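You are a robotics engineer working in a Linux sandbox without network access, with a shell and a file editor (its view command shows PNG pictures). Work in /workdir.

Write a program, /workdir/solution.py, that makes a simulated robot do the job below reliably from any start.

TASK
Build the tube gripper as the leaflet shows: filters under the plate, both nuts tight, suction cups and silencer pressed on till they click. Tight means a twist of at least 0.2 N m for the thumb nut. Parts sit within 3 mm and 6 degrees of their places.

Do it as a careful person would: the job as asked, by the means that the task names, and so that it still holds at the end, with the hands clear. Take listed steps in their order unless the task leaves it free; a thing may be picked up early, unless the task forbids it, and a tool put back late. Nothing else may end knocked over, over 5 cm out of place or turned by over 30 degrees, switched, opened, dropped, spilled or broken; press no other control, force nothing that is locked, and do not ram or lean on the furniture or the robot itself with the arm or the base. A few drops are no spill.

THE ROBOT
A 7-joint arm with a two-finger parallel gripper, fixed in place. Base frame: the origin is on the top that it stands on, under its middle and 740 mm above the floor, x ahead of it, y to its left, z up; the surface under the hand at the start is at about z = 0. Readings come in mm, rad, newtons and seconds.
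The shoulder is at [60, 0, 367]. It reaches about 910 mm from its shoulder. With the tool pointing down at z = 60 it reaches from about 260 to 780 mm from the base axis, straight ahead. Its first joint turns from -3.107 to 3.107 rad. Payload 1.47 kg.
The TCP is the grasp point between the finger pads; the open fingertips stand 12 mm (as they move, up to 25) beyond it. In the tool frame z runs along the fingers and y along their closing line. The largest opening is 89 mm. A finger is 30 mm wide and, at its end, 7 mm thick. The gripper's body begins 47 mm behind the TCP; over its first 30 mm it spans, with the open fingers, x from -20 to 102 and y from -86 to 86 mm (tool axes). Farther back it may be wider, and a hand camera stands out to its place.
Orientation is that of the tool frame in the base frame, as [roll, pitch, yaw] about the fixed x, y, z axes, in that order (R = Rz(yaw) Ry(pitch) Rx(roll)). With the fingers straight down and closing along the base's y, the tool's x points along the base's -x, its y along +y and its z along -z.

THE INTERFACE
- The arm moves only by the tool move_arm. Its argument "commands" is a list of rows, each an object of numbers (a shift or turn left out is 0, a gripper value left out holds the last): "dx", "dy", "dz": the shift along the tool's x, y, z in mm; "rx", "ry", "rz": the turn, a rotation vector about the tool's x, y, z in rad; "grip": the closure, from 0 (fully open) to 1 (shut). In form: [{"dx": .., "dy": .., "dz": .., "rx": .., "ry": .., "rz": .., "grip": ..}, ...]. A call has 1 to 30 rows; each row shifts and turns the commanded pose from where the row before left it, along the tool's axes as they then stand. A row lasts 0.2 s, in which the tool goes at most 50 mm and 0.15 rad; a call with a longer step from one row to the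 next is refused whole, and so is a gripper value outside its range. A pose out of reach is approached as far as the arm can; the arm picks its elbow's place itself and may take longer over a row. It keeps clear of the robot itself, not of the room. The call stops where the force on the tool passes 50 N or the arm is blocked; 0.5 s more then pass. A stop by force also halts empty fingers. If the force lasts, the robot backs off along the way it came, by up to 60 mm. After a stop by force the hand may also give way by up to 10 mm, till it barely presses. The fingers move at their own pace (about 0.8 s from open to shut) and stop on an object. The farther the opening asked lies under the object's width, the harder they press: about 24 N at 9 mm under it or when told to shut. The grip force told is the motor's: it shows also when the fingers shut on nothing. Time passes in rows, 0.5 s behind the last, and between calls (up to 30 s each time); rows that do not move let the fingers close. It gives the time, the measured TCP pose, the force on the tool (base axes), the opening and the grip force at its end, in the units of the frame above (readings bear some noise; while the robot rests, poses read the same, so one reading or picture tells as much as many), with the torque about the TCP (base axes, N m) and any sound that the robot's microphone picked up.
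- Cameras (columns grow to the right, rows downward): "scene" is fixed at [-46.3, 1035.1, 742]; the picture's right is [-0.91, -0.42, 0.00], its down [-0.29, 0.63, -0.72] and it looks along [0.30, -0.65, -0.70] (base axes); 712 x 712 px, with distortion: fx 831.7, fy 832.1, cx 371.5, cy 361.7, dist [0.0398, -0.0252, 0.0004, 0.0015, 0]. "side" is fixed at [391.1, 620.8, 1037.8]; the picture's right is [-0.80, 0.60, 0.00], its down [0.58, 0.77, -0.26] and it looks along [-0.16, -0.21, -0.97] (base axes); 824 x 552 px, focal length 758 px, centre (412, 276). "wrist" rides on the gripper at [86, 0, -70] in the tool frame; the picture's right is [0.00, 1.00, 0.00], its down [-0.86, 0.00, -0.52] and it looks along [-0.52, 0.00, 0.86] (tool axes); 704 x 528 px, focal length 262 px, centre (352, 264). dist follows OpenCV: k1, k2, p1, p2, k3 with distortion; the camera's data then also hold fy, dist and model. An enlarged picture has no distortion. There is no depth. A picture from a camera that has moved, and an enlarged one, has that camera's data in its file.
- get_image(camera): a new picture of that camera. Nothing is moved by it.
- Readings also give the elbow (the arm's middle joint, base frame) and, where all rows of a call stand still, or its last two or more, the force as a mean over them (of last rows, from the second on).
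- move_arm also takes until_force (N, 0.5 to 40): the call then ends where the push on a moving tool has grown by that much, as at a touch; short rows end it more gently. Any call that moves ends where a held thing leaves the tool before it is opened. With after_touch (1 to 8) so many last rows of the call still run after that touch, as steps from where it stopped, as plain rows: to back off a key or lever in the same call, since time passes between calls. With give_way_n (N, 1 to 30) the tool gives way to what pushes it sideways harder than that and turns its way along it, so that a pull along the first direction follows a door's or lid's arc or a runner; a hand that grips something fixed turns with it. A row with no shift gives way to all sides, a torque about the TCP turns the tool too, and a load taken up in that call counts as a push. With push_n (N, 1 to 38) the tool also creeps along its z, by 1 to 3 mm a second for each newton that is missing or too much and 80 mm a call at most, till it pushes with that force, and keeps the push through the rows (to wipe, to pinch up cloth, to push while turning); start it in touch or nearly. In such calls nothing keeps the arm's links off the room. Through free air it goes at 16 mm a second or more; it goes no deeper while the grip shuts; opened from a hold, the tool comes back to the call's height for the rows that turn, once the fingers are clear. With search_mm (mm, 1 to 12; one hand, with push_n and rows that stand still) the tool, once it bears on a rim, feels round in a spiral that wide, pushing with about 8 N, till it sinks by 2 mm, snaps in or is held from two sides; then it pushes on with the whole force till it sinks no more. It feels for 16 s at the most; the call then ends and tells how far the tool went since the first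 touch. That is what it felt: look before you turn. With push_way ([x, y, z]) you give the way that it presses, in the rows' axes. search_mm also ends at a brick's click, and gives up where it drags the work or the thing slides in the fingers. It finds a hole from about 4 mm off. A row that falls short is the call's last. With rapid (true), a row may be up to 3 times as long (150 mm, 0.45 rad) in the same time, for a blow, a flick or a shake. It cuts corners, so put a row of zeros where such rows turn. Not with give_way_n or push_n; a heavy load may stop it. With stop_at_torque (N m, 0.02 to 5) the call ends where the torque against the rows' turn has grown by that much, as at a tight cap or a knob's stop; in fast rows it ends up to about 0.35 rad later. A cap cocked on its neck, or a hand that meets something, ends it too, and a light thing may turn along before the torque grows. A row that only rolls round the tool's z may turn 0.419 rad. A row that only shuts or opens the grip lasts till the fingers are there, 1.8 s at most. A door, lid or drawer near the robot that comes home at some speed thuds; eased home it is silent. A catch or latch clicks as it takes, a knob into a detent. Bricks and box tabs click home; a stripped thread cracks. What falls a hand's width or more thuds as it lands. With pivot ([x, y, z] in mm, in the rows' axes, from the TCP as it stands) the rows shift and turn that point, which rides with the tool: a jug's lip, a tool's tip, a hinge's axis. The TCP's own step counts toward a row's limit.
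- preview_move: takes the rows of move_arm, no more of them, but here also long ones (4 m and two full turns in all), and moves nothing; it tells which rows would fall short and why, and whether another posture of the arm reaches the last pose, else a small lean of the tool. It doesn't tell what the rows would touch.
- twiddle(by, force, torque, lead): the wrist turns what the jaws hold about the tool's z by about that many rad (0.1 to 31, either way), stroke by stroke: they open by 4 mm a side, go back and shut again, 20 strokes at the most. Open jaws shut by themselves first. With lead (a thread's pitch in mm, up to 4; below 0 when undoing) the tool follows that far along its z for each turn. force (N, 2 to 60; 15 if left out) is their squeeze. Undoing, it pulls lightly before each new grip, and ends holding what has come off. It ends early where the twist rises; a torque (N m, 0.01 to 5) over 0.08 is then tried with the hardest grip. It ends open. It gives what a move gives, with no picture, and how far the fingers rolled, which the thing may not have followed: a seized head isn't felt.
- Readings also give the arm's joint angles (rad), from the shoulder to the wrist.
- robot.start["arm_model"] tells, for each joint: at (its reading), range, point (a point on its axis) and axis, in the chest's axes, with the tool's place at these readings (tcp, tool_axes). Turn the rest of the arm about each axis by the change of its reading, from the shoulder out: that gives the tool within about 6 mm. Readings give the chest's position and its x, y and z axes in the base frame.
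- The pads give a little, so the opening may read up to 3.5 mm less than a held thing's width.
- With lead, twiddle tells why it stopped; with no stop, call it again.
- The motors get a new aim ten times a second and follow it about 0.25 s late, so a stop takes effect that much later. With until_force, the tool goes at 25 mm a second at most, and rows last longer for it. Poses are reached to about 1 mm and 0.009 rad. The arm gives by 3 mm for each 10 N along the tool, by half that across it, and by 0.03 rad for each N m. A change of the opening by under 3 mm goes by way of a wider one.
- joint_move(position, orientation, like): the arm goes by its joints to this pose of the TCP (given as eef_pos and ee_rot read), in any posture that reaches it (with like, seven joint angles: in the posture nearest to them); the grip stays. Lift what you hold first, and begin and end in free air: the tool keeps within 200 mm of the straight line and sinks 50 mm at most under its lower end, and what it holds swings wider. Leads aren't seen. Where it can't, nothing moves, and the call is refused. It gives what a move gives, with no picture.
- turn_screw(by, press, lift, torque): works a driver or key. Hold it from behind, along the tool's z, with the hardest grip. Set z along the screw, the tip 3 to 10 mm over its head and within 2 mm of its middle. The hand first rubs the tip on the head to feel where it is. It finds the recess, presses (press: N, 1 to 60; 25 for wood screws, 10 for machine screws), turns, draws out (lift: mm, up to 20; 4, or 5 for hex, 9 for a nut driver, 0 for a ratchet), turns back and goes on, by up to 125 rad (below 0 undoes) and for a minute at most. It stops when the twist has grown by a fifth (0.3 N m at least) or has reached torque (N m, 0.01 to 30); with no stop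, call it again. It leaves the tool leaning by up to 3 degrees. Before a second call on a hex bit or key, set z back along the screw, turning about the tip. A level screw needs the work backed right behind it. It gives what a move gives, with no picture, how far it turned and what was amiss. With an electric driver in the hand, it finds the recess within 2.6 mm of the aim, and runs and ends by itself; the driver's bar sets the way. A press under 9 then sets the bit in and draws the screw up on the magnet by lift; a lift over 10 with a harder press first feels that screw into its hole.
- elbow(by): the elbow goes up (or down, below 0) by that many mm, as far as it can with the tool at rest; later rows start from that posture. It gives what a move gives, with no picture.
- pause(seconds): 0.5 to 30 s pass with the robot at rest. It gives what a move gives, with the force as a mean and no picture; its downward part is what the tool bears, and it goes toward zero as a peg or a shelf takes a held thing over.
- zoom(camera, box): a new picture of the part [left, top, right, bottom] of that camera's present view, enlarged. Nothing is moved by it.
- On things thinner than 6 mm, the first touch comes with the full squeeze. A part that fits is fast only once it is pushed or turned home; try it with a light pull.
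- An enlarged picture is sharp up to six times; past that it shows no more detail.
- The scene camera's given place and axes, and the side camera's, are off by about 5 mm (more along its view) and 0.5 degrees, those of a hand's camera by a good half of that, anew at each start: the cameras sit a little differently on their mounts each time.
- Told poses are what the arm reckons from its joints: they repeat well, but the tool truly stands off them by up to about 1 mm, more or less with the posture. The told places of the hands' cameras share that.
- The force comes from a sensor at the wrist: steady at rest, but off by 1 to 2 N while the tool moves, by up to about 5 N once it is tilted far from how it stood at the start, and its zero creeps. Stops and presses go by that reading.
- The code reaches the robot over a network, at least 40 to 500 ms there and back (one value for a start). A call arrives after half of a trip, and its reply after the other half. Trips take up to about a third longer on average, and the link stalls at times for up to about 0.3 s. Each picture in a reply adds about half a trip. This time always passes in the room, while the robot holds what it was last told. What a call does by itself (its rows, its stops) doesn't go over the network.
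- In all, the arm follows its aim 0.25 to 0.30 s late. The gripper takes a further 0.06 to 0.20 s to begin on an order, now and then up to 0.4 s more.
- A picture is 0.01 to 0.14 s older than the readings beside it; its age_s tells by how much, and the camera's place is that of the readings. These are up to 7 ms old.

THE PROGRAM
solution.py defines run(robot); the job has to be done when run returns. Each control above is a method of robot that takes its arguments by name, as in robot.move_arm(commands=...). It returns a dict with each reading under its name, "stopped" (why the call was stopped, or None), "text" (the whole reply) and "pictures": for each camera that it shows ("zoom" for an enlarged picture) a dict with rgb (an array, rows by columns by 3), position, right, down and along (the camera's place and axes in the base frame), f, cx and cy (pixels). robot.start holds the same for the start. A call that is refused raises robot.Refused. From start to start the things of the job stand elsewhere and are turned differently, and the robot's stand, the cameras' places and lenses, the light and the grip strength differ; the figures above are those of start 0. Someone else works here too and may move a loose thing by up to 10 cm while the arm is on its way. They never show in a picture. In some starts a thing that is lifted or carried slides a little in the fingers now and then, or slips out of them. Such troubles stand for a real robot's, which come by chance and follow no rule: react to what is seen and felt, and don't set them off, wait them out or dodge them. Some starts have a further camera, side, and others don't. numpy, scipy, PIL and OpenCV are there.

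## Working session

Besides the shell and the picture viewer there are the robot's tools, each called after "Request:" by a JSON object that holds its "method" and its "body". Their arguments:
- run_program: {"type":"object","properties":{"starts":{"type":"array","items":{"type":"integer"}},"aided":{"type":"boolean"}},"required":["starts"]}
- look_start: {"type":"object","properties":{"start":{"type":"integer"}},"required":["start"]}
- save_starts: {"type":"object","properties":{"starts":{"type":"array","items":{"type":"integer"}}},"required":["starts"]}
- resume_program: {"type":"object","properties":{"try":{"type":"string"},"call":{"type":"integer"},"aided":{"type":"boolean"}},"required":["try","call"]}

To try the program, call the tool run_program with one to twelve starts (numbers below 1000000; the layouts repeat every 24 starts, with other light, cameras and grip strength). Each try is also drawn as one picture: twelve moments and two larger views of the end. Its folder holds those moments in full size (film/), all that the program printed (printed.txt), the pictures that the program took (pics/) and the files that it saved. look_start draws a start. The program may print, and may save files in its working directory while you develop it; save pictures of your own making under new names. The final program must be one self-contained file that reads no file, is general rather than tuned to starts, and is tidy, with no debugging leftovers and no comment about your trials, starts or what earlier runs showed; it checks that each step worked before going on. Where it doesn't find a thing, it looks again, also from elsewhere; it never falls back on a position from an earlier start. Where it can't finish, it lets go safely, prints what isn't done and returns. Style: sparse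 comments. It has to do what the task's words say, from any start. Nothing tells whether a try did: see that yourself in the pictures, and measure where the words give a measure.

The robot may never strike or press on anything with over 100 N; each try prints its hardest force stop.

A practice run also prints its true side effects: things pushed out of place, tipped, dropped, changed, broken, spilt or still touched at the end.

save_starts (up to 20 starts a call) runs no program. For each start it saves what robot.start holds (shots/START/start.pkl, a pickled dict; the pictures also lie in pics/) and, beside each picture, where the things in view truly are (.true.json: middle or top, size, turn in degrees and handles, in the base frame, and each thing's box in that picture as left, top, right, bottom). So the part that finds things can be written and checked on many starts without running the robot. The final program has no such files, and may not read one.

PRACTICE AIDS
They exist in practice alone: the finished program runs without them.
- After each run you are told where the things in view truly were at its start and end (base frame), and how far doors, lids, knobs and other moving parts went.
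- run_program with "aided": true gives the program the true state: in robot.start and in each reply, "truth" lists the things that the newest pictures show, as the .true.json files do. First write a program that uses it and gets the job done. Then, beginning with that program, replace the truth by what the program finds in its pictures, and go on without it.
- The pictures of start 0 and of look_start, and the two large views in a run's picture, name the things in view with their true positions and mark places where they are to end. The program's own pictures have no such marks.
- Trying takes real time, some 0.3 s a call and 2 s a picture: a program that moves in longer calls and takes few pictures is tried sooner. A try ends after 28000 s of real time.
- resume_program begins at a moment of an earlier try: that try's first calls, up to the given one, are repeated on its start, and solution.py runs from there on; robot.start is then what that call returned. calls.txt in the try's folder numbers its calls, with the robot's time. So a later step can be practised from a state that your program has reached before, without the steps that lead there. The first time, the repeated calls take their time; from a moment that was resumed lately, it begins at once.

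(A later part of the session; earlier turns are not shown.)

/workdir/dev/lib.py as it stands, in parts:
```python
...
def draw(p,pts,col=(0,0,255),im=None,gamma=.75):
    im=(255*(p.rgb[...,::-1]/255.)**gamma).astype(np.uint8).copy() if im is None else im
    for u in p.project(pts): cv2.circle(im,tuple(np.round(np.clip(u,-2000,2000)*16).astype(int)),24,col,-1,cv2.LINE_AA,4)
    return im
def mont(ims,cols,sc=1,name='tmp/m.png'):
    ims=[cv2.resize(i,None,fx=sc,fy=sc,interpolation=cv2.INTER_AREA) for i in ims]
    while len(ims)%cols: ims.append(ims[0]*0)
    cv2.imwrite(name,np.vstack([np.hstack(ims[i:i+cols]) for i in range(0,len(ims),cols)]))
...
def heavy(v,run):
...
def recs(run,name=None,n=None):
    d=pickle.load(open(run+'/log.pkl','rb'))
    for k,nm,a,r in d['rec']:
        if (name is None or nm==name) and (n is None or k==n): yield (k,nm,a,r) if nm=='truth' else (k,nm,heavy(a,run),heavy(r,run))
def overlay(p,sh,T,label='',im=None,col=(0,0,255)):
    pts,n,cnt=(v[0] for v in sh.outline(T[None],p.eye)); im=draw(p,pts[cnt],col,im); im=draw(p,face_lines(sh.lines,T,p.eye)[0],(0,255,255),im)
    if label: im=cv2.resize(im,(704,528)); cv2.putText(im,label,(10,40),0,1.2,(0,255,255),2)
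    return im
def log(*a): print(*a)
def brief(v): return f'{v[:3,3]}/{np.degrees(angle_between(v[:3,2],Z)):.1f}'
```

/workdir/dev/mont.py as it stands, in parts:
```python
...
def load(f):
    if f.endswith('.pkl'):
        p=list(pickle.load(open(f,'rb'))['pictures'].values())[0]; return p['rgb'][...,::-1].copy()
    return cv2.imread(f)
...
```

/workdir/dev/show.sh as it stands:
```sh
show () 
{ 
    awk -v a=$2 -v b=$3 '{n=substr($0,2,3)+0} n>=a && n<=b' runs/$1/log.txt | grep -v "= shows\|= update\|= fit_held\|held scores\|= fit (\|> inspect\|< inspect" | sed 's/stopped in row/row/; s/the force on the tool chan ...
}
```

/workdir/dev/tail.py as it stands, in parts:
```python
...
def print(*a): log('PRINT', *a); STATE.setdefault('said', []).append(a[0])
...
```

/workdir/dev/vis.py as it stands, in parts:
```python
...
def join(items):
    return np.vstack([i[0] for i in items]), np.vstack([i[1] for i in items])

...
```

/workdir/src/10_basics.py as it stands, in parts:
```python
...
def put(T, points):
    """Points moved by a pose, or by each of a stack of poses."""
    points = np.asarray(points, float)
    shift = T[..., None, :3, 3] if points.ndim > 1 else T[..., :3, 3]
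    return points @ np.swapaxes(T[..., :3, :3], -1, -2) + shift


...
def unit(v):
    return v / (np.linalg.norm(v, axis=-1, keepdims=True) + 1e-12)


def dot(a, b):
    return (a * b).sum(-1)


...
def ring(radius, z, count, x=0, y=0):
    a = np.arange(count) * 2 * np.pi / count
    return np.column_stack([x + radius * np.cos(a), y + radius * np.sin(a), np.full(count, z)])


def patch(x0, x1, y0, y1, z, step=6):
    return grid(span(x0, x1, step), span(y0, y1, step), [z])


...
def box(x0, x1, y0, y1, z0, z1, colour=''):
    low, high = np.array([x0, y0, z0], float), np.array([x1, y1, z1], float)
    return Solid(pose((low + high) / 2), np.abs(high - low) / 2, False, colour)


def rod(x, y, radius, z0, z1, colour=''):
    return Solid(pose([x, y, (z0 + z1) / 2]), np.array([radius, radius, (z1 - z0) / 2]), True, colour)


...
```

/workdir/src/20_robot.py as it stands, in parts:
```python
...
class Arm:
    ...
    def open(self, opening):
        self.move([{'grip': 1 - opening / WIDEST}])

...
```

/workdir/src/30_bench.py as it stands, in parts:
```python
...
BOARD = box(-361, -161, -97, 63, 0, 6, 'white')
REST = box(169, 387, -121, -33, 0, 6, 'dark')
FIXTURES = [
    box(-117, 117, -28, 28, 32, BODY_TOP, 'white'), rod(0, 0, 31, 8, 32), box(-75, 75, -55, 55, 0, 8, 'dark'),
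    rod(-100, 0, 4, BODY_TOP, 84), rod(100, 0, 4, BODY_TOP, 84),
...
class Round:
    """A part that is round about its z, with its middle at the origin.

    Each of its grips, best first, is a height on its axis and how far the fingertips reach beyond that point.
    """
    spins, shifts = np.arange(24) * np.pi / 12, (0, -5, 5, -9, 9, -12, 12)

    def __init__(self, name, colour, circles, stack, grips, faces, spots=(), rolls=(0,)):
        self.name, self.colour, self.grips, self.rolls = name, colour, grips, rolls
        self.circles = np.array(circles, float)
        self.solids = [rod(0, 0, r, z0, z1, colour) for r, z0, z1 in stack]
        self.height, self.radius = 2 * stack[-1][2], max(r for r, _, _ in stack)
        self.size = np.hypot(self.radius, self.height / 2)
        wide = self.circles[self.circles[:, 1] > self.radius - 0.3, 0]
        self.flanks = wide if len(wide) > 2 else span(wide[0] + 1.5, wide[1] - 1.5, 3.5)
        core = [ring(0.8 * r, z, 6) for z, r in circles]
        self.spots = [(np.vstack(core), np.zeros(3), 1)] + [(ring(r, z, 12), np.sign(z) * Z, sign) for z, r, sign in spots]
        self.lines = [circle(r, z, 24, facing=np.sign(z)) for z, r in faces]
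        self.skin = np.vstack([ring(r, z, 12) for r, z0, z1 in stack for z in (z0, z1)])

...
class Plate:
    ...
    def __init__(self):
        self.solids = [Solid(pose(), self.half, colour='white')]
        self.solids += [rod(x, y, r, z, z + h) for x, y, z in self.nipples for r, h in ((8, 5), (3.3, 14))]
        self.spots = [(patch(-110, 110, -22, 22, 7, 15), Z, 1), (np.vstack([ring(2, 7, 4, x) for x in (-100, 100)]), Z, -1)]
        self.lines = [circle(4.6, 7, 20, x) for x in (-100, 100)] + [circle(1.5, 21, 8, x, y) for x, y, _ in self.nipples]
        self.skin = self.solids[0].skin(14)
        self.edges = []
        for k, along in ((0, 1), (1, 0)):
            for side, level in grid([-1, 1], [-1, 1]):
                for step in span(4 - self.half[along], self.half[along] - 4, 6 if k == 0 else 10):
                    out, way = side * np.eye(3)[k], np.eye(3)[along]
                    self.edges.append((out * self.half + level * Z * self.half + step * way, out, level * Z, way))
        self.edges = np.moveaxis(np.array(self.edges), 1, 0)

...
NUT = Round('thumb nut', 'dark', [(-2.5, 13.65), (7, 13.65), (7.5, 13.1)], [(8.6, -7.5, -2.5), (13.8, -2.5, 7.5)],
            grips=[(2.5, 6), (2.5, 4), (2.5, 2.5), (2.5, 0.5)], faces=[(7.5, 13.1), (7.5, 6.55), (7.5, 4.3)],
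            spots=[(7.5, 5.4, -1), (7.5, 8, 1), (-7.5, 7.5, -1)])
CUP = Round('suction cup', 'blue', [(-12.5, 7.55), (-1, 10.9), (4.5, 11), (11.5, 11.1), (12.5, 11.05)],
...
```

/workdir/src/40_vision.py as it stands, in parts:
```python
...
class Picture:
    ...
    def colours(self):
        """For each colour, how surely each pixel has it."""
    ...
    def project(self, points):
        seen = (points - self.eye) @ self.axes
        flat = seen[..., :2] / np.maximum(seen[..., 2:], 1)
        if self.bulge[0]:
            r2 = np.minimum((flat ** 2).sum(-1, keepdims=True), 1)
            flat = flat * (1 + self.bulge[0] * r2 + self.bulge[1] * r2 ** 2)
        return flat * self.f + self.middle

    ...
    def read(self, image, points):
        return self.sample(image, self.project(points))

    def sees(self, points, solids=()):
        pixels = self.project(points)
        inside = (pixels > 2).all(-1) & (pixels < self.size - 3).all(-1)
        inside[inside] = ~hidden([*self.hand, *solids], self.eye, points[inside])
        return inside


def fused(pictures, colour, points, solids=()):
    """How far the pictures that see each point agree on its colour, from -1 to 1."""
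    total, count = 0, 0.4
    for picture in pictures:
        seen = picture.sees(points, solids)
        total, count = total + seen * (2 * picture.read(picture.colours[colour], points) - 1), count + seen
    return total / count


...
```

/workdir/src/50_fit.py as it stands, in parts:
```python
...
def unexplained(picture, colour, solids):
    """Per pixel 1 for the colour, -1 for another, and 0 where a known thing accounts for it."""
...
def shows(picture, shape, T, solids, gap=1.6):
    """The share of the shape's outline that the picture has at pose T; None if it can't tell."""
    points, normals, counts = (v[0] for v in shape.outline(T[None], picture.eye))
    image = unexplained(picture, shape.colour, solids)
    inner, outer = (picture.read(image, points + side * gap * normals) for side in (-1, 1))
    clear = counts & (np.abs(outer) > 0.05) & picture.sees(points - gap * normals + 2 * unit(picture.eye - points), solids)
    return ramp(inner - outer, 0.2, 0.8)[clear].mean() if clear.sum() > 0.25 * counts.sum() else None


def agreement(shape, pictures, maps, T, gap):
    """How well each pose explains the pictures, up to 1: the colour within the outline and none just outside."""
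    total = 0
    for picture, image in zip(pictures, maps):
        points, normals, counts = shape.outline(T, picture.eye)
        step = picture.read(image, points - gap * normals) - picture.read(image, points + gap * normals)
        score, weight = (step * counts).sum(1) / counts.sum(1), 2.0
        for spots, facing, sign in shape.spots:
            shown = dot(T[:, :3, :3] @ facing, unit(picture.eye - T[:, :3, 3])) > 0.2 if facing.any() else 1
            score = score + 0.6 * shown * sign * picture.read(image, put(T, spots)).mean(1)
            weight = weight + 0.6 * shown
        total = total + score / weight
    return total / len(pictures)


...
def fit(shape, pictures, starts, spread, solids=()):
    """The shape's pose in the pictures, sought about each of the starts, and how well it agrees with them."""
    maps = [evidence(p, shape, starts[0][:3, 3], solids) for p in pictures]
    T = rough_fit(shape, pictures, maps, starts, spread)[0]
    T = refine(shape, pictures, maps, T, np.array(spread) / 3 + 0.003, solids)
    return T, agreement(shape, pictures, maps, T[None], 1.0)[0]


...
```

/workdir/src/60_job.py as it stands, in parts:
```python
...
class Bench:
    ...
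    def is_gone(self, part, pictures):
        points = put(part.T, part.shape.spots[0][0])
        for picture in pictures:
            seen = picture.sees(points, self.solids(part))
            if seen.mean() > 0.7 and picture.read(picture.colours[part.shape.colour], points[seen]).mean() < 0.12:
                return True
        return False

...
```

```bash
cd /workdir; cat > tmp/v.py <<'E'
exec(open('dev/lib.py').read())
ims=[]
run='runs/032_start66'
for n in (249,449,557):
    for k,nm,a,r in recs(run,'shows',n):
        p,sh,T=a[:3]
        ims.append(cv2.resize((255*(p.rgb[...,::-1]/255.)**.6).astype(np.uint8),(704,528)))
mont(ims,2,.8)
ims=[]
run='runs/032_start70'
for n in (529,534):
    for k,nm,a,r in list(recs(run,'shows',n))[:2]:
        p,sh,T=a[:3]
        ims.append(overlay(p,sh,T,f'{r:.2f}'))
mont(ims,2,.8,'tmp/m2.png')
E
python tmp/v.py
```

```text
(no output)
```

View /workdir/tmp/m.png

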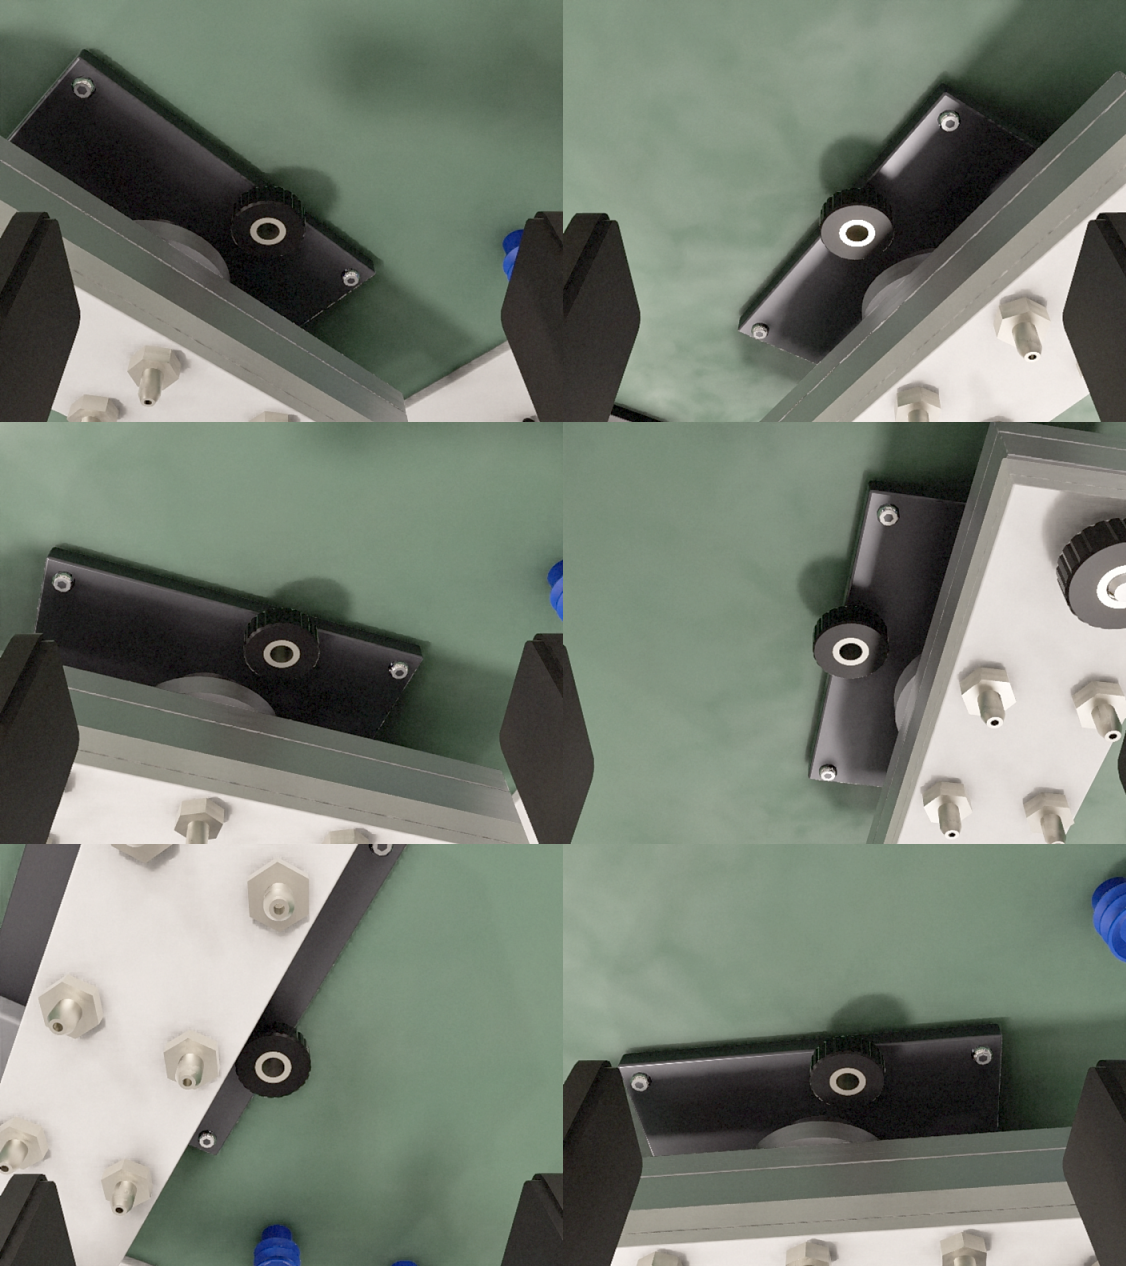

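View /workdir/tmp/m2.png

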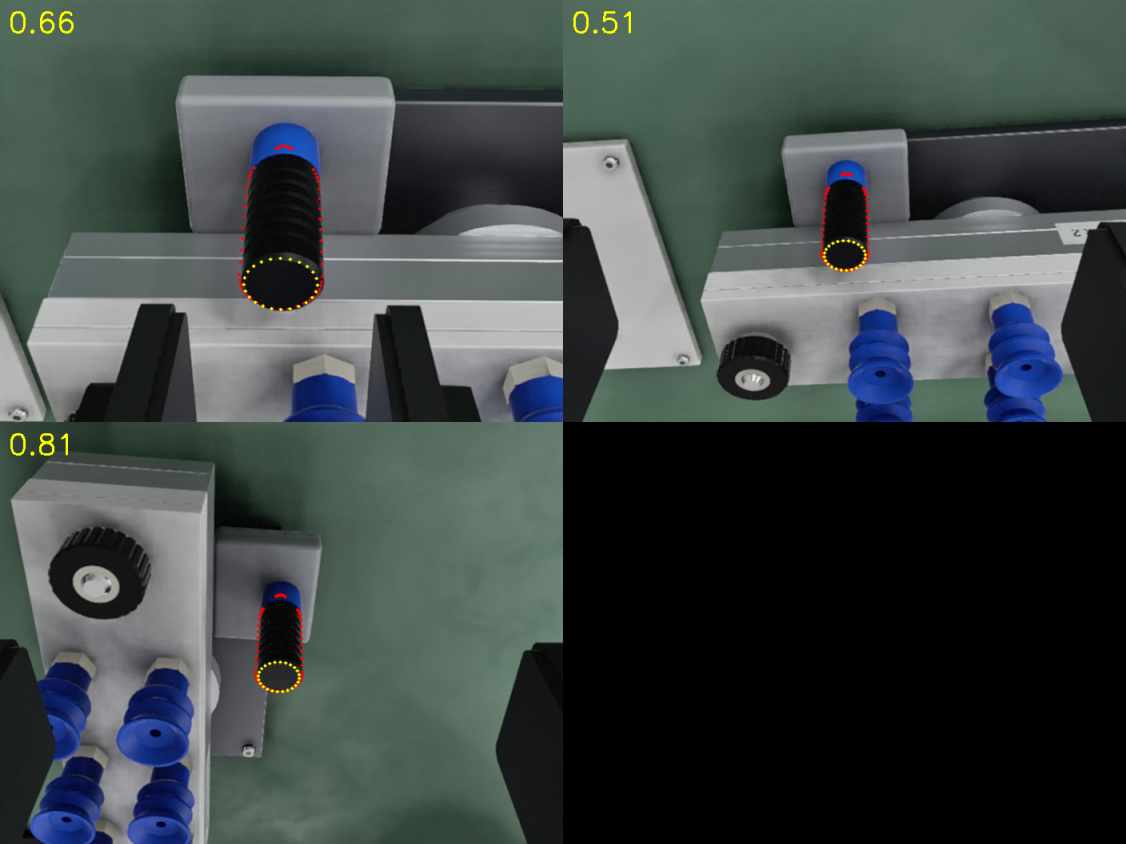

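```bash
cd /workdir; python - <<'E'
p='src/50_fit.py'; s=open(p).read()
s=s.replace("""    image = unexplained(picture, shape.colour, solids)
    inner, outer = (picture.read(image, points + side * gap * normals) for side in (-1, 1))
    clear =""","""    inner = picture.vote(shape.colour, points - gap * normals)
    outer = picture.read(unexplained(picture, shape.colour, solids), points + gap * normals)
    clear =""")
open(p,'w').write(s)
p='src/40_vision.py'; s=open(p).read()
s=s.replace("""    def sees(self, points""","""    def vote(self, colour, points):
        return 2 * self.read(self.colours[colour], points) - 1

    def sees(self, points""")
s=s.replace("total + seen * (2 * picture.read(picture.colours[colour], points) - 1), count + seen","total + seen * picture.vote(colour, points), count + seen")
open(p,'w').write(s)
E
cat > tmp/t_shows.py <<'E'
exec(open('dev/lib.py').read())
import collections
rows=collections.defaultdict(list)
for run in sorted(glob.glob('runs/032_*'))[int(sys.argv[1])::2]:
    d=pickle.load(open(run+'/log.pkl','rb'))
    for k,nm,a,r in d['rec']:
        if nm!='shows' or a[1][1] not in ('thumb nut','silencer','cup plate'): continue
        if run.endswith('70') and k>600: continue
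        a=heavy(a,run); new=shows(*a); gap=a[4] if len(a)>4 else 1.6
        rows[a[1].name,gap].append((r,new,run[-2:],k))
for key,v in sorted(rows.items()):
    print(key,len(v),' '.join(f"{o if o is None else round(float(o),2)}>{n if n is None else round(float(n),2)}({s}:{k})" for o,n,s,k in v if o is not None and (min(o,n)<.8 if key[1]!=1.6 else abs(o-n)>.15)))
E
python tmp/t_shows.py 0 > tmp/a0.txt & python tmp/t_shows.py 1 > tmp/a1.txt; wait; cat tmp/a0.txt tmp/a1.txt
```

```text
('cup plate', 1.6) 12 
('cup plate', 1.8) 6 
('cup plate', 2.2) 6 
('silencer', 1.6) 36 0.49>0.75(70:534)
('silencer', 1.8) 18 0.66>0.98(70:529) 0.51>0.93(70:534)
('silencer', 2.2) 6 
('thumb nut', 1.6) 50 
('thumb nut', 1.8) 38 0.51>0.51(64:512) 0.79>0.79(66:833) 0.61>0.61(68:580)
('thumb nut', 2.2) 16 0.0>0.0(62:123)
('cup plate', 1.6) 12 
('cup plate', 1.8) 6 
('cup plate', 2.2) 6 
('silencer', 1.6) 12 
('silencer', 1.8) 20 
('silencer', 2.2) 6 
('thumb nut', 1.6) 24 
('thumb nut', 1.8) 42 0.77>0.77(67:515)
('thumb nut', 2.2) 12 
```

```bash
cd /workdir; cat > tmp/v.py <<'E'
exec(open('dev/lib.py').read())
ims=[]
for run,n in (('runs/032_start64',512),('runs/032_start68',580),('runs/032_start67',515)):
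    for k,nm,a,r in recs(run,'shows',n):
        p,sh,T=a[:3]
        if sh is NUT and r is not None and r<.8:
            u=p.project(T[:3,3]).astype(int); x,y=np.clip(u-[70,52],0,p.size-[140,104])
            ims.append(cv2.resize(overlay(p,sh,T)[y:y+104,x:x+140],(560,416)))
            ims.append(cv2.resize(np.dstack([(p.colours['dark']*255).astype(np.uint8)]*3)[y:y+104,x:x+140],(560,416)))
mont(ims,2,.7)
E
python tmp/v.py
```

```text
(no output)
```

View /workdir/tmp/m.png

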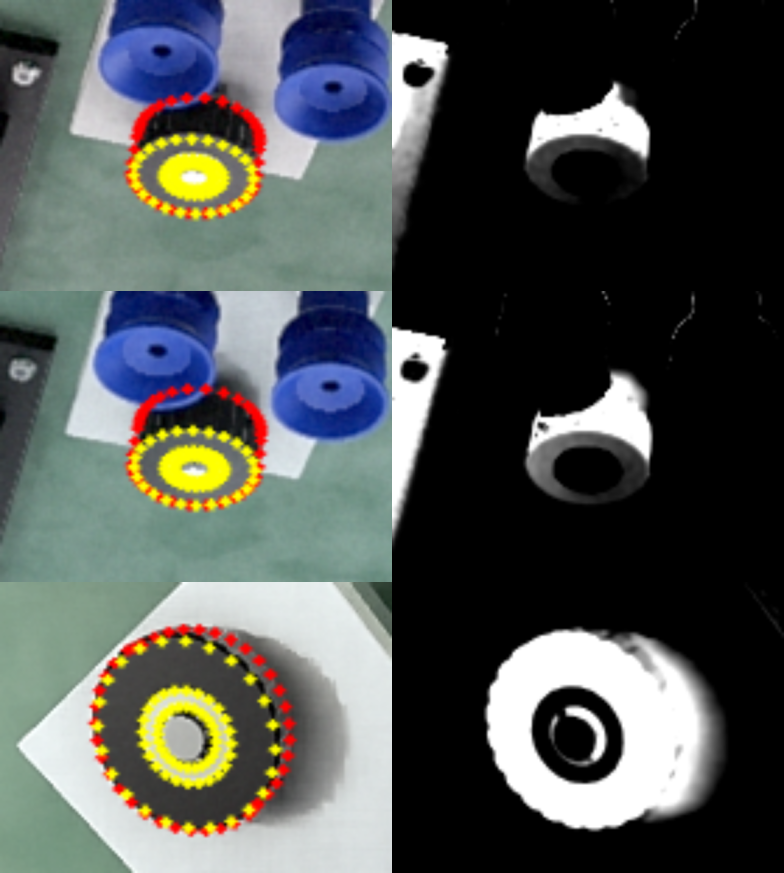

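```bash
cd /workdir; python - <<'E'
def sub(p,a,b):
    s=open(p).read(); assert s.count(a)==1,(p,a,s.count(a)); open(p,'w').write(s.replace(a,b))
B='src/30_bench.py'
sub(B,"faces, spots=(), rolls","faces, marks=(), rolls")
sub(B,"""        core = [ring(0.8 * r, z, 6) for z, r in circles]
        self.spots = [(np.vstack(core), np.zeros(3), 1)] + [(ring(r, z, 12), np.sign(z) * Z, sign) for z, r, sign in spots]
""","""        self.core = np.vstack([ring(0.8 * r, z, 6) for z, r in circles])
        self.marks = [(ring(r, z, 12), np.sign(z) * Z, sign) for z, r, sign in marks]
""")
sub(B,"""        self.spots = [(patch(-110, 110, -22, 22, 7, 15), Z, 1), (np.vstack([ring(2, 7, 4, x) for x in (-100, 100)]), Z, -1)]
""","""        self.core = patch(-110, 110, -22, 22, 7, 15)
        self.marks = [(np.vstack([ring(2, 7, 4, x) for x in (-100, 100)]), Z, -1)]
""")
sub(B,"spots=[(7.5, 5.4, -1)","marks=[(7.5, 5.4, -1)")
sub(B,"""    Each of its grips, best first, is a height on its axis and how far the fingertips reach beyond that point.
""","""    Each of its grips, best first, is a height on its axis and how far the fingertips reach beyond that point.
    Each mark is a ring on an end face (height, radius) that has the part's colour (1) or not (-1).
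""")
sub(B,"REST = box(169","FOOT = box(-75, 75, -55, 55, 0, 8, 'dark')\nREST = box(169")
sub(B,"rod(0, 0, 31, 8, 32), box(-75, 75, -55, 55, 0, 8, 'dark'),","rod(0, 0, 31, 8, 32), FOOT,")
F='src/50_fit.py'
sub(F,"""        score, weight = (step * counts).sum(1) / counts.sum(1), 2.0
        for spots, facing, sign in shape.spots:
            shown = dot(T[:, :3, :3] @ facing, unit(picture.eye - T[:, :3, 3])) > 0.2 if facing.any() else 1
            score = score + 0.6 * shown * sign * picture.read(image, put(T, spots)).mean(1)
            weight = weight + 0.6 * shown
""","""        score, weight = (step * counts).sum(1) / counts.sum(1) + 0.6 * picture.read(image, put(T, shape.core)).mean(1), 2.6
        for mark, facing, sign in shape.marks:
            shown = 0.6 * (dot(T[:, :3, :3] @ facing, unit(picture.eye - T[:, :3, 3])) > 0.2)
            score, weight = score + shown * sign * picture.vote(shape.colour, put(T, mark)).mean(1), weight + shown
""")
J='src/60_job.py'
sub(J,"part.shape.spots[0][0]","part.shape.core")
E
cat > tmp/t_fit.py <<'E'
exec(open('dev/lib.py').read())
for run in sys.argv[1:]:
    d=pickle.load(open(run+'/log.pkl','rb'))
    for k,nm,a,r in d['rec']:
        if nm!='fit' or a[0][1] not in ('thumb nut','silencer'): continue
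        if run.endswith('70') and k>700: continue
        a=heavy(a,run); T,q=fit(*a)
        sc=[shows(p,a[0],T,a[4]) for p in a[1]]
        if r[1]<.75 or q<.75 or np.linalg.norm(T[:3,3]-r[0][:3,3])>.5: print(run[-2:],k,a[0].name,'old',brief(r[0]),round(r[1],2),'new',brief(T),round(q,2),[s if s is None else round(float(s),2) for s in sc])
E
python tmp/t_fit.py runs/032_start66 runs/032_start6[0-3] > tmp/a0.txt & python tmp/t_fit.py runs/032_start70 runs/032_start6[45789] runs/032_start71 > tmp/a1.txt; wait; cat tmp/a0.txt tmp/a1.txt
```

```text
66 116 silencer old [307.57 138.93   8.16]/23.4 0.44 new [307.57 138.93   8.16]/23.4 0.44 [0.5, 0.51]
66 227 thumb nut old [345.89  82.42  39.4 ]/100.2 0.5 new [345.89  82.42  39.4 ]/100.2 0.5 [0.9, 0.4]
66 249 thumb nut old [358.79 282.85  21.13]/112.2 0.17 new [356.95 284.68  15.49]/1.4 0.28 [None, 0.8]
66 249 silencer old [361.11 283.67  13.  ]/38.1 0.14 new [361.11 283.67  13.  ]/38.1 0.14 [0.85, 0.58]
66 273 thumb nut old [ 280.37 -315.09   37.45]/94.1 0.13 new [ 280.37 -315.09   37.45]/94.1 0.13 [0.16, 0.0]
66 273 silencer old [ 285.58 -323.84   35.49]/93.5 0.0 new [ 285.58 -323.84   35.49]/93.5 0.0 [0.03, 0.07]
66 277 thumb nut old [336.43 220.68  23.3 ]/73.4 0.18 new [336.32 220.7   23.23]/73.5 0.17 [0.89, 0.0]
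66 277 silencer old [332.77 231.76   4.33]/82.9 0.18 new [332.77 231.76   4.33]/82.9 0.18 [0.51, 0.72]
66 326 thumb nut old [365.77 273.24  16.14]/69.7 0.14 new [357.   284.7   15.56]/1.6 0.3 [None, 0.8]
66 326 silencer old [359.53 283.14  10.67]/144.2 0.13 new [359.53 283.14  10.67]/144.2 0.13 [0.82, 0.69]
66 348 thumb nut old [ 266.23 -306.21   41.85]/71.1 0.2 new [ 266.23 -306.21   41.85]/71.1 0.2 [0.0, 0.18]
66 348 silencer old [ 266.23 -314.55   33.58]/116.7 0.03 new [ 266.23 -314.55   33.58]/116.7 0.03 [0.08, 0.02]
66 352 thumb nut old [322.71 217.48  -0.68]/96.9 0.18 new [322.72 217.77  -1.81]/100.2 0.24 [0.94, None]
66 352 silencer old [326.61 225.12   8.91]/59.7 0.22 new [326.61 225.12   8.91]/59.7 0.22 [0.9, 0.49]
66 401 thumb nut old [363.29 278.57   6.29]/67.7 0.09 new [357.09 284.7   15.73]/1.3 0.29 [None, 0.82]
66 401 silencer old [350.2  291.31  19.43]/99.9 0.16 new [350.2  291.31  19.43]/99.9 0.16 [None, 0.67]
66 449 thumb nut old [357.08 284.89  15.33]/0.9 0.29 new [357.08 284.9   15.33]/0.9 0.44 [None, 0.94]
66 449 silencer old [363.5  279.84  22.81]/123.2 0.24 new [363.5  279.84  22.81]/123.2 0.24 [None, 0.89]
66 471 thumb nut old [357.9  282.29  19.78]/117.1 0.22 new [356.96 284.6   15.45]/1.5 0.31 [0.85, None]
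66 471 silencer old [348.82 280.97  19.36]/101.7 0.14 new [348.82 280.97  19.36]/101.7 0.14 [0.67, 1.0]
66 476 thumb nut old [537.62 564.73  30.83]/82.6 0.22 new [540.18 572.    25.74]/119.2 0.29 [None, None]
66 476 silencer old [535.51 567.86  27.81]/147.4 0.1 new [535.51 567.86  27.81]/147.4 0.1 [None, None]
66 486 thumb nut old [417.56 647.94   8.91]/122.5 0.19 new [414.93 638.44   2.26]/94.2 0.14 [1.0, None]
66 486 silencer old [422.5  657.23   5.83]/97.7 0.24 new [422.5  657.23   5.83]/97.7 0.24 [0.61, 0.96]
66 490 thumb nut old [416.11 610.06   0.89]/85.5 0.21 new [415.79 615.97   1.29]/90.6 0.23 [None, 0.95]
66 490 silencer old [421.89 613.7    2.96]/89.7 0.23 new [421.89 613.7    2.96]/89.7 0.23 [0.86, 0.92]
66 557 thumb nut old [357.06 284.2   15.56]/1.5 0.33 new [357.07 284.22  15.55]/1.3 0.45 [0.86, None]
66 557 silencer old [359.8  289.19  28.5 ]/138.1 0.29 new [359.8  289.19  28.5 ]/138.1 0.29 [0.93, None]
60 143 silencer old [ -63.86 -369.13    3.61]/26.4 0.46 new [ -63.86 -369.13    3.61]/26.4 0.46 [0.54, 0.54]
60 257 thumb nut old [ 473.21 -364.52   33.85]/85.4 0.45 new [ 473.21 -364.52   33.85]/85.4 0.45 [0.95, 0.3]
60 262 silencer old [ 187.53 -412.82   -3.74]/39.5 0.35 new [ 187.53 -412.82   -3.74]/39.5 0.35 [0.8, 0.69]
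61 123 silencer old [ -22.83 -304.31   10.63]/164.9 0.3 new [ -22.83 -304.31   10.63]/164.9 0.3 [0.66, 0.63]
61 234 silencer old [ 302.16 -467.89    6.28]/50.0 0.36 new [ 302.16 -467.89    6.28]/50.0 0.36 [0.72, 0.65]
61 507 silencer old [ 358.97 -401.45   21.23]/0.7 0.68 new [ 358.97 -401.45   21.23]/0.7 0.68 [1.0, 0.86]
62 117 silencer old [ 390.77 -377.98   12.67]/148.2 0.15 new [ 390.77 -377.98   12.67]/148.2 0.15 [0.53, 0.26]
62 137 silencer old [ 453.82 -351.46    4.9 ]/37.7 0.4 new [ 453.82 -351.46    4.9 ]/37.7 0.4 [0.51, 0.5]
62 250 silencer old [382.85 -64.18   4.59]/36.4 0.44 new [382.85 -64.18   4.59]/36.4 0.44 [0.53, 0.5]
63 121 silencer old [513.51  89.44   3.09]/33.2 0.31 new [513.51  89.44   3.09]/33.2 0.31 [0.56, 0.57]
63 231 silencer old [ 813.34 -163.26   -0.58]/41.6 0.37 new [ 813.34 -163.26   -0.58]/41.6 0.37 [0.47, 0.66]
70 127 silencer old [ 753.33 -192.6     8.77]/27.0 0.41 new [ 753.33 -192.6     8.77]/27.0 0.41 [0.59, 0.55]
70 240 silencer old [608.07  24.49   7.07]/49.4 0.37 new [608.07  24.49   7.07]/49.4 0.37 [0.72, 0.54]
70 261 silencer old [559.53  67.16   7.07]/50.5 0.4 new [559.53  67.16   7.07]/50.5 0.4 [0.7, 0.55]
70 534 silencer old [ 465.29 -114.23   59.88]/176.3 0.24 new [ 465.29 -114.23   59.88]/176.3 0.24 [0.75, 1.0]
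70 546 silencer old [530.05 -71.81   5.42]/89.8 0.24 new [530.05 -71.81   5.42]/89.8 0.24 [0.97, 0.6]
70 551 silencer old [741.56  -8.58  20.84]/161.1 0.05 new [741.56  -8.58  20.84]/161.1 0.05 [0.27, None]
70 573 silencer old [ 495.92 -112.93    7.89]/76.8 0.19 new [ 495.92 -112.93    7.89]/76.8 0.19 [0.91, 0.55]
70 597 silencer old [532.94 -67.05   4.04]/106.6 0.12 new [532.94 -67.05   4.04]/106.6 0.12 [0.93, 0.87]
70 628 silencer old [464.29 337.07  18.51]/40.7 0.09 new [464.29 337.07  18.51]/40.7 0.09 [0.47, 0.19]
70 650 silencer old [ 493.99 -108.      3.48]/84.1 0.15 new [ 493.99 -108.      3.48]/84.1 0.15 [1.0, None]
70 674 silencer old [531.   -67.79  -0.63]/96.0 0.19 new [531.   -67.79  -0.63]/96.0 0.19 [None, 0.94]
64 119 silencer old [336.78  97.87  10.  ]/28.9 0.35 new [336.78  97.87  10.  ]/28.9 0.35 [0.48, 0.5]
64 231 silencer old [481.98 -42.23   2.73]/28.0 0.33 new [481.98 -42.23   2.73]/28.0 0.33 [0.55, 0.54]
65 121 silencer old [236.39  93.87   4.61]/137.3 0.41 new [236.39  93.87   4.61]/137.3 0.41 [0.19, 0.69]
65 234 silencer old [ 293.81 -124.58    2.75]/13.9 0.3 new [ 293.81 -124.58    2.75]/13.9 0.3 [0.39, 0.5]
67 144 silencer old [320.84  -3.73   9.33]/11.4 0.4 new [320.84  -3.73   9.33]/11.4 0.4 [0.6, 0.65]
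67 254 thumb nut old [301.24 -67.47  10.92]/31.8 0.64 new [301.24 -67.47  10.92]/31.8 0.64 [0.96, 0.79]
67 254 silencer old [297.39 -71.29   5.74]/43.3 0.38 new [297.39 -71.29   5.74]/43.3 0.38 [0.56, 0.73]
68 117 silencer old [406.77 251.27   2.49]/28.3 0.26 new [406.77 251.27   2.49]/28.3 0.26 [0.6, 0.62]
68 235 thumb nut old [188.49  -9.63  11.76]/133.8 0.67 new [188.49  -9.63  11.76]/133.8 0.67 [0.73, 0.93]
68 235 silencer old [189.41 -11.68  -0.21]/133.7 0.47 new [189.41 -11.68  -0.21]/133.7 0.47 [0.72, 0.57]
68 264 thumb nut old [544.45  88.3   13.62]/63.0 0.24 new [526.83  95.15   6.  ]/120.5 0.34 [0.33, None]
68 264 silencer old [540.72  91.26  11.97]/118.7 0.24 new [540.72  91.26  11.97]/118.7 0.24 [0.48, None]
68 268 thumb nut old [444.66 365.37   6.97]/176.7 0.74 new [444.66 365.37   6.97]/176.7 0.74 [0.82, 0.81]
68 268 silencer old [451.58 364.04   4.98]/142.5 0.19 new [451.58 364.04   4.98]/142.5 0.19 [0.1, 0.43]
68 288 thumb nut old [450.49 387.07  11.85]/99.6 0.36 new [450.49 387.07  11.85]/99.6 0.36 [0.71, 0.54]
68 288 silencer old [451.98 381.08   8.23]/83.0 0.21 new [451.98 381.08   8.23]/83.0 0.21 [0.37, 0.44]
68 299 thumb nut old [448.58 390.52   7.87]/0.5 0.62 new [448.58 390.52   7.87]/0.5 0.62 [0.95, 0.92]
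68 299 silencer old [448.1  390.28   3.75]/26.0 0.37 new [448.1  390.28   3.75]/26.0 0.37 [0.55, 0.51]
69 118 silencer old [   5.08 -403.66   10.4 ]/28.2 0.44 new [   5.08 -403.66   10.4 ]/28.2 0.44 [0.5, 0.52]
69 228 silencer old [ 221.98 -414.      3.35]/24.0 0.42 new [ 221.98 -414.      3.35]/24.0 0.42 [0.56, 0.54]
71 127 silencer old [432.22 164.5    5.65]/50.6 0.35 new [432.22 164.5    5.65]/50.6 0.35 [0.71, 0.63]
71 237 silencer old [320.     1.44  13.09]/44.5 0.39 new [320.     1.44  13.09]/44.5 0.39 [0.47, 0.49]
```

```bash
cd /workdir; source dev/show.sh; show 032_start68 228 322 170 | grep -v "loose <" | head -70; cat > tmp/v.py <<'E'
exec(open('dev/lib.py').read())
ims=[]
for run,n in (('runs/032_start68',235),('runs/032_start68',268),('runs/032_start68',288)):
    for k,nm,a,r in list(recs(run,'shows',n))[:2]:
        p,sh,T=a[:3]
        u=p.project(T[:3,3]).astype(int); x,y=np.clip(u-[100,75],0,p.size-[200,150])
        ims.append(cv2.resize(draw(p,np.zeros((0,3)))[y:y+150,x:x+200],(400,300)))
        ims.append(cv2.resize(overlay(p,sh,T)[y:y+150,x:x+200],(400,300)))
mont(ims,4,.8)
E
python tmp/v.py
```

```text
[228 444] move_arm {} p [305.8, 200.9, 96.7] F [0.0, -0.2, -0.1] w 42.5 
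[228 444] TWIST 0.29 grip 28.0 steps [0.05, 0.16, 0.16, 0.15, 0.08, 0.24, 0.28]
[229 446] < tighten -> True 
[230 446] > verify (<seat thumb nut (-100, 0, 75.5)>, (pic230))
[230 446] < verify -> True 
[230 446] > fill (<seat thumb nut (100, 0, 75.5)>)
[231 448] move_arm {} p [305.6, 201.3, 141.5] F [-0.3, 0.0, -0.2] w 88.7 
[235 452] = grasp (<thumb nut [188.5 -9.6 11.8]/133.8 q1.00>, array(24, 4, 4)) -> (None, None, inf) 
[235 452] = grasp (<thumb nut [188.5 -9.6 11.8]/133.8 q1.00>, array(48, 4, 4)) -> (None, None, inf) 
[235 452] = grasp (<thumb nut [188.5 -9.6 11.8]/133.8 q1.00>, array(48, 4, 4)) -> (None, None, inf) 
[235 452] = grasp (<thumb nut [188.5 -9.6 11.8]/133.8 q1.00>, array(96, 4, 4)) -> (None, None, inf) 
[235 452] = grasp (<thumb nut [188.5 -9.6 11.8]/133.8 q1.00>, array(36, 4, 4)) -> ([197. -12.9 34.3]/143.8, 41.60, 6.49) 
[235 452] = grasp (<thumb nut [188.5 -9.6 11.8]/133.8 q1.00>, array(36, 4, 4)) -> ([194.6 -10.1 34.4]/143.8, 41.60, 5.99) 
[235 452] = grasp (<thumb nut [188.5 -9.6 11.8]/133.8 q1.00>, array(36, 4, 4)) -> ([194.6 -10.1 34.4]/143.8, 41.60, 4.79) 
[235 452] = grasp (<thumb nut [188.5 -9.6 11.8]/133.8 q1.00>, array(36, 4, 4)) -> ([194.6 -10.1 34.4]/143.8, 41.60, 4.74) 
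[235 452] > pick (<thumb nut [188.5 -9.6 11.8]/133.8 q1.00>, [197. -12.9 34.3]/143.8, 41.60)
[236 458] move_arm {} p [270.0, -150.3, 173.7] F [0.0, -0.1, 0.0] w 41.9 
[242 466] move_arm {'until_force': 4} p [196.7, -12.4, 34.9] F [-0.5, -0.1, 0.4] w 41.5 
[243 468] move_arm {} p [196.7, -12.4, 35.0] F [-0.1, 0.0, 0.4] w 28.5 
[244 471] move_arm {'until_force': 12} p [219.6, -29.0, 69.9] F [-0.7, 0.0, 0.0] w 28.5 
[250 480] > put_down ([445.2 371.8 33.1]/122.6, 41.60)
[254 487] move_arm {'until_force': 4} p [445.2, 372.2, 26.1] F [-0.6, -0.8, 0.0] w 28.5 row 13: touch
[255 489] move_arm {} p [445.2, 372.2, 26.0] F [-0.1, -0.5, -1.0] w 41.2 
[268 514] = grasp (<thumb nut [444.7 365.4 7. ]/176.7 q1.00>, array(24, 4, 4)) -> (None, None, inf) 
[268 514] = grasp (<thumb nut [444.7 365.4 7. ]/176.7 q1.00>, array(48, 4, 4)) -> (None, None, inf) 
[268 514] = grasp (<thumb nut [444.7 365.4 7. ]/176.7 q1.00>, array(48, 4, 4)) -> (None, None, inf) 
[268 514] = grasp (<thumb nut [444.7 365.4 7. ]/176.7 q1.00>, array(96, 4, 4)) -> (None, None, inf) 
[268 514] = grasp (<thumb nut [444.7 365.4 7. ]/176.7 q1.00>, array(36, 4, 4)) -> (None, None, inf) 
[268 514] = grasp (<thumb nut [444.7 365.4 7. ]/176.7 q1.00>, array(36, 4, 4)) -> (None, None, inf) 
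[268 514] = grasp (<thumb nut [444.7 365.4 7. ]/176.7 q1.00>, array(36, 4, 4)) -> (None, None, inf) 
[268 514] = grasp (<thumb nut [444.7 365.4 7. ]/176.7 q1.00>, array(36, 4, 4)) -> ([444.7 370.2 30.8]/143.2, 41.60, 7.90) 
[268 514] > pick (<thumb nut [444.7 365.4 7. ]/176.7 q1.00>, [444.7 370.2 30.8]/143.2, 41.60)
[269 517] move_arm {} p [498.9, 381.5, 106.1] F [-0.3, -0.2, 0.2] w 41.9 
[275 526] move_arm {'until_force': 4} p [444.7, 368.8, 31.5] F [-0.2, 0.1, -0.3] w 41.9 
[276 528] move_arm {} p [444.5, 369.0, 31.4] F [-0.2, -0.2, -0.8] w 27.3 
[277 531] move_arm {'until_force': 12} p [445.2, 396.9, 66.1] F [0.0, -0.1, -0.6] w 27.3 
[279 536] > put_down ([446.7 382.8 30.6]/140.9, 41.60)
[281 541] move_arm {'until_force': 4} p [446.7, 383.5, 29.0] F [-0.1, -0.2, -0.2] w 27.3 row 11: touch
[282 542] move_arm {} p [446.8, 383.4, 28.9] F [0.0, -0.4, -0.4] w 41.2 
[284 545] move_arm {} p [446.6, 383.4, 74.0] F [-0.1, -0.4, -0.6] w 88.7 
[288 552] > look_round ([454.6 363.1 19.4])
[299 570] = grasp (<thumb nut [448.6 390.5 7.9]/0.0 q1.00>, array(24, 4, 4)) -> ([448.6 390.5 28.7]/180.0, 41.60, 0.27) 
[299 570] > pick (<thumb nut [448.6 390.5 7.9]/0.0 q1.00>, [448.6 390.5 28.7]/180.0, 41.60)
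[300 574] move_arm {} p [490.3, 431.3, 104.4] F [0.0, -0.3, 0.1] w 41.9 
[306 582] move_arm {'until_force': 4} p [448.3, 390.4, 29.3] F [-0.1, -0.2, 0.0] w 41.9 
[307 584] move_arm {} p [448.3, 390.4, 28.9] F [-0.1, -0.1, 0.0] w 27.9 
[308 586] move_arm {'until_force': 12} p [448.1, 390.3, 74.3] F [-0.1, -0.2, -0.1] w 27.9 
[308 586] > insert (<seat thumb nut (100, 0, 75.5)>)
[315 596] move_arm {'until_force': 4} p [305.4, 401.7, 107.1] F [-0.6, -0.6, -0.1] w 26.7 row 5: touch
[316 614] move_arm {'push_n': 10, 'search_mm': 3, 'push_way': [-0.006999942833473393, 0.0005926390351466441, 0.9999753244852106]} p [304.7, 401.1, 99.9] F [-2.0, 3.2, 1.0
[317 615] move_arm {} p [304.8, 401.1, 99.8] F [-0.2, -0.3, 0.2] w 41.9 
[318 617] > tighten (<seat thumb nut (100, 0, 75.5)>)
[320 622] move_arm {'until_force': 6} p [303.6, 402.1, 96.7] F [-0.3, -0.1, 0.3] w 41.9 
```

View /workdir/tmp/m.png

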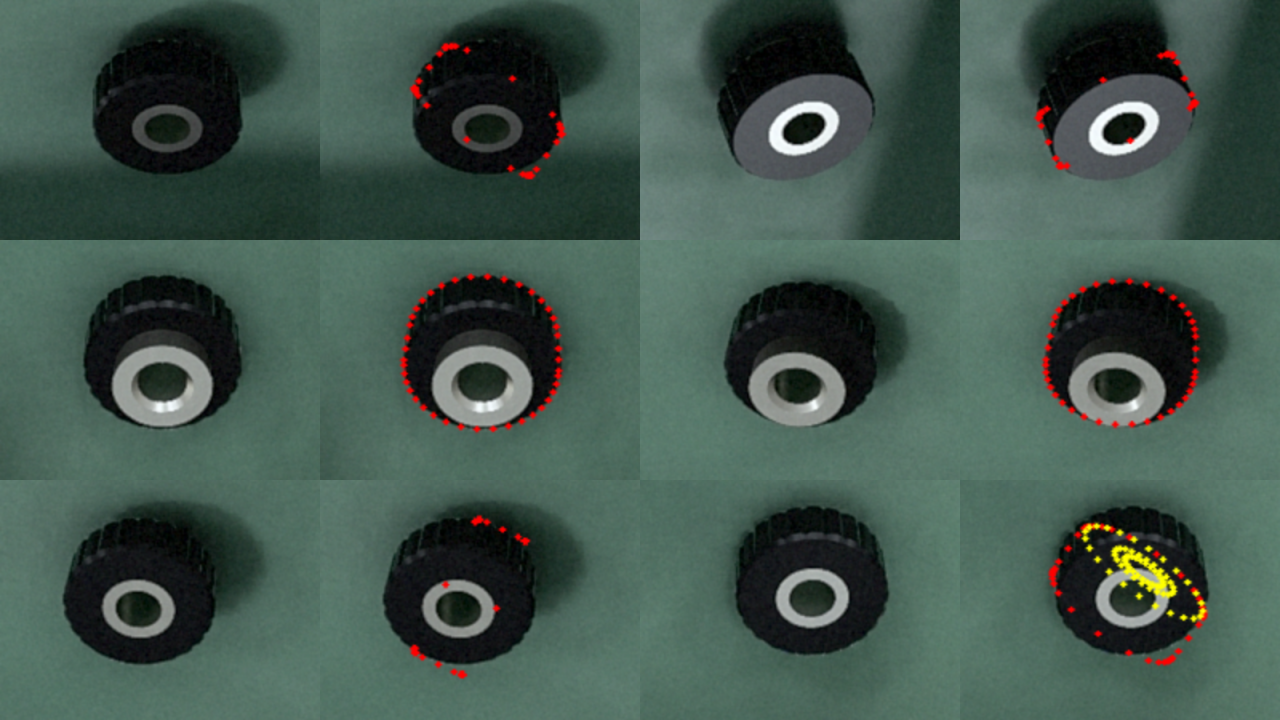

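```bash
cd /workdir; cat > tmp/collect.py <<'E'
exec(open('dev/lib.py').read())
cases=[]
for run in sorted(glob.glob('runs/02[568]_*')+glob.glob('runs/032_*')+glob.glob('runs/01[6-9]_*')+glob.glob('runs/02[0-4]_*')):
    try: d=pickle.load(open(run+'/log.pkl','rb'))
    except Exception: continue
    for i,(k,nm,a,r) in enumerate(d['rec']):
        if nm=='fit': cases.append((run,k,i,a[0][1],r[0],r[1]))
pickle.dump(cases,open('tmp/cases.pkl','wb'))
import collections
print(collections.Counter((c[3], 'up' if c[4][2,2]>.98 else 'odd', c[5]>.55) for c in cases))
for c in cases:
    if c[5]>.5 and abs(c[4][2,2])<.98 or c[4][2,2]<-.9 and c[3]!='filter' and c[5]>.5: print(c[0][5:],c[1],c[3],brief(c[4]),round(c[5],2))
E
python tmp/collect.py
```

```text
Traceback (most recent call last):
  File "/workdir/tmp/collect.py", line 6, in <module>
    for i,(k,nm,a,r) in enumerate(d['rec']):
                                  ~^^^^^^^
KeyError: 'rec'
```

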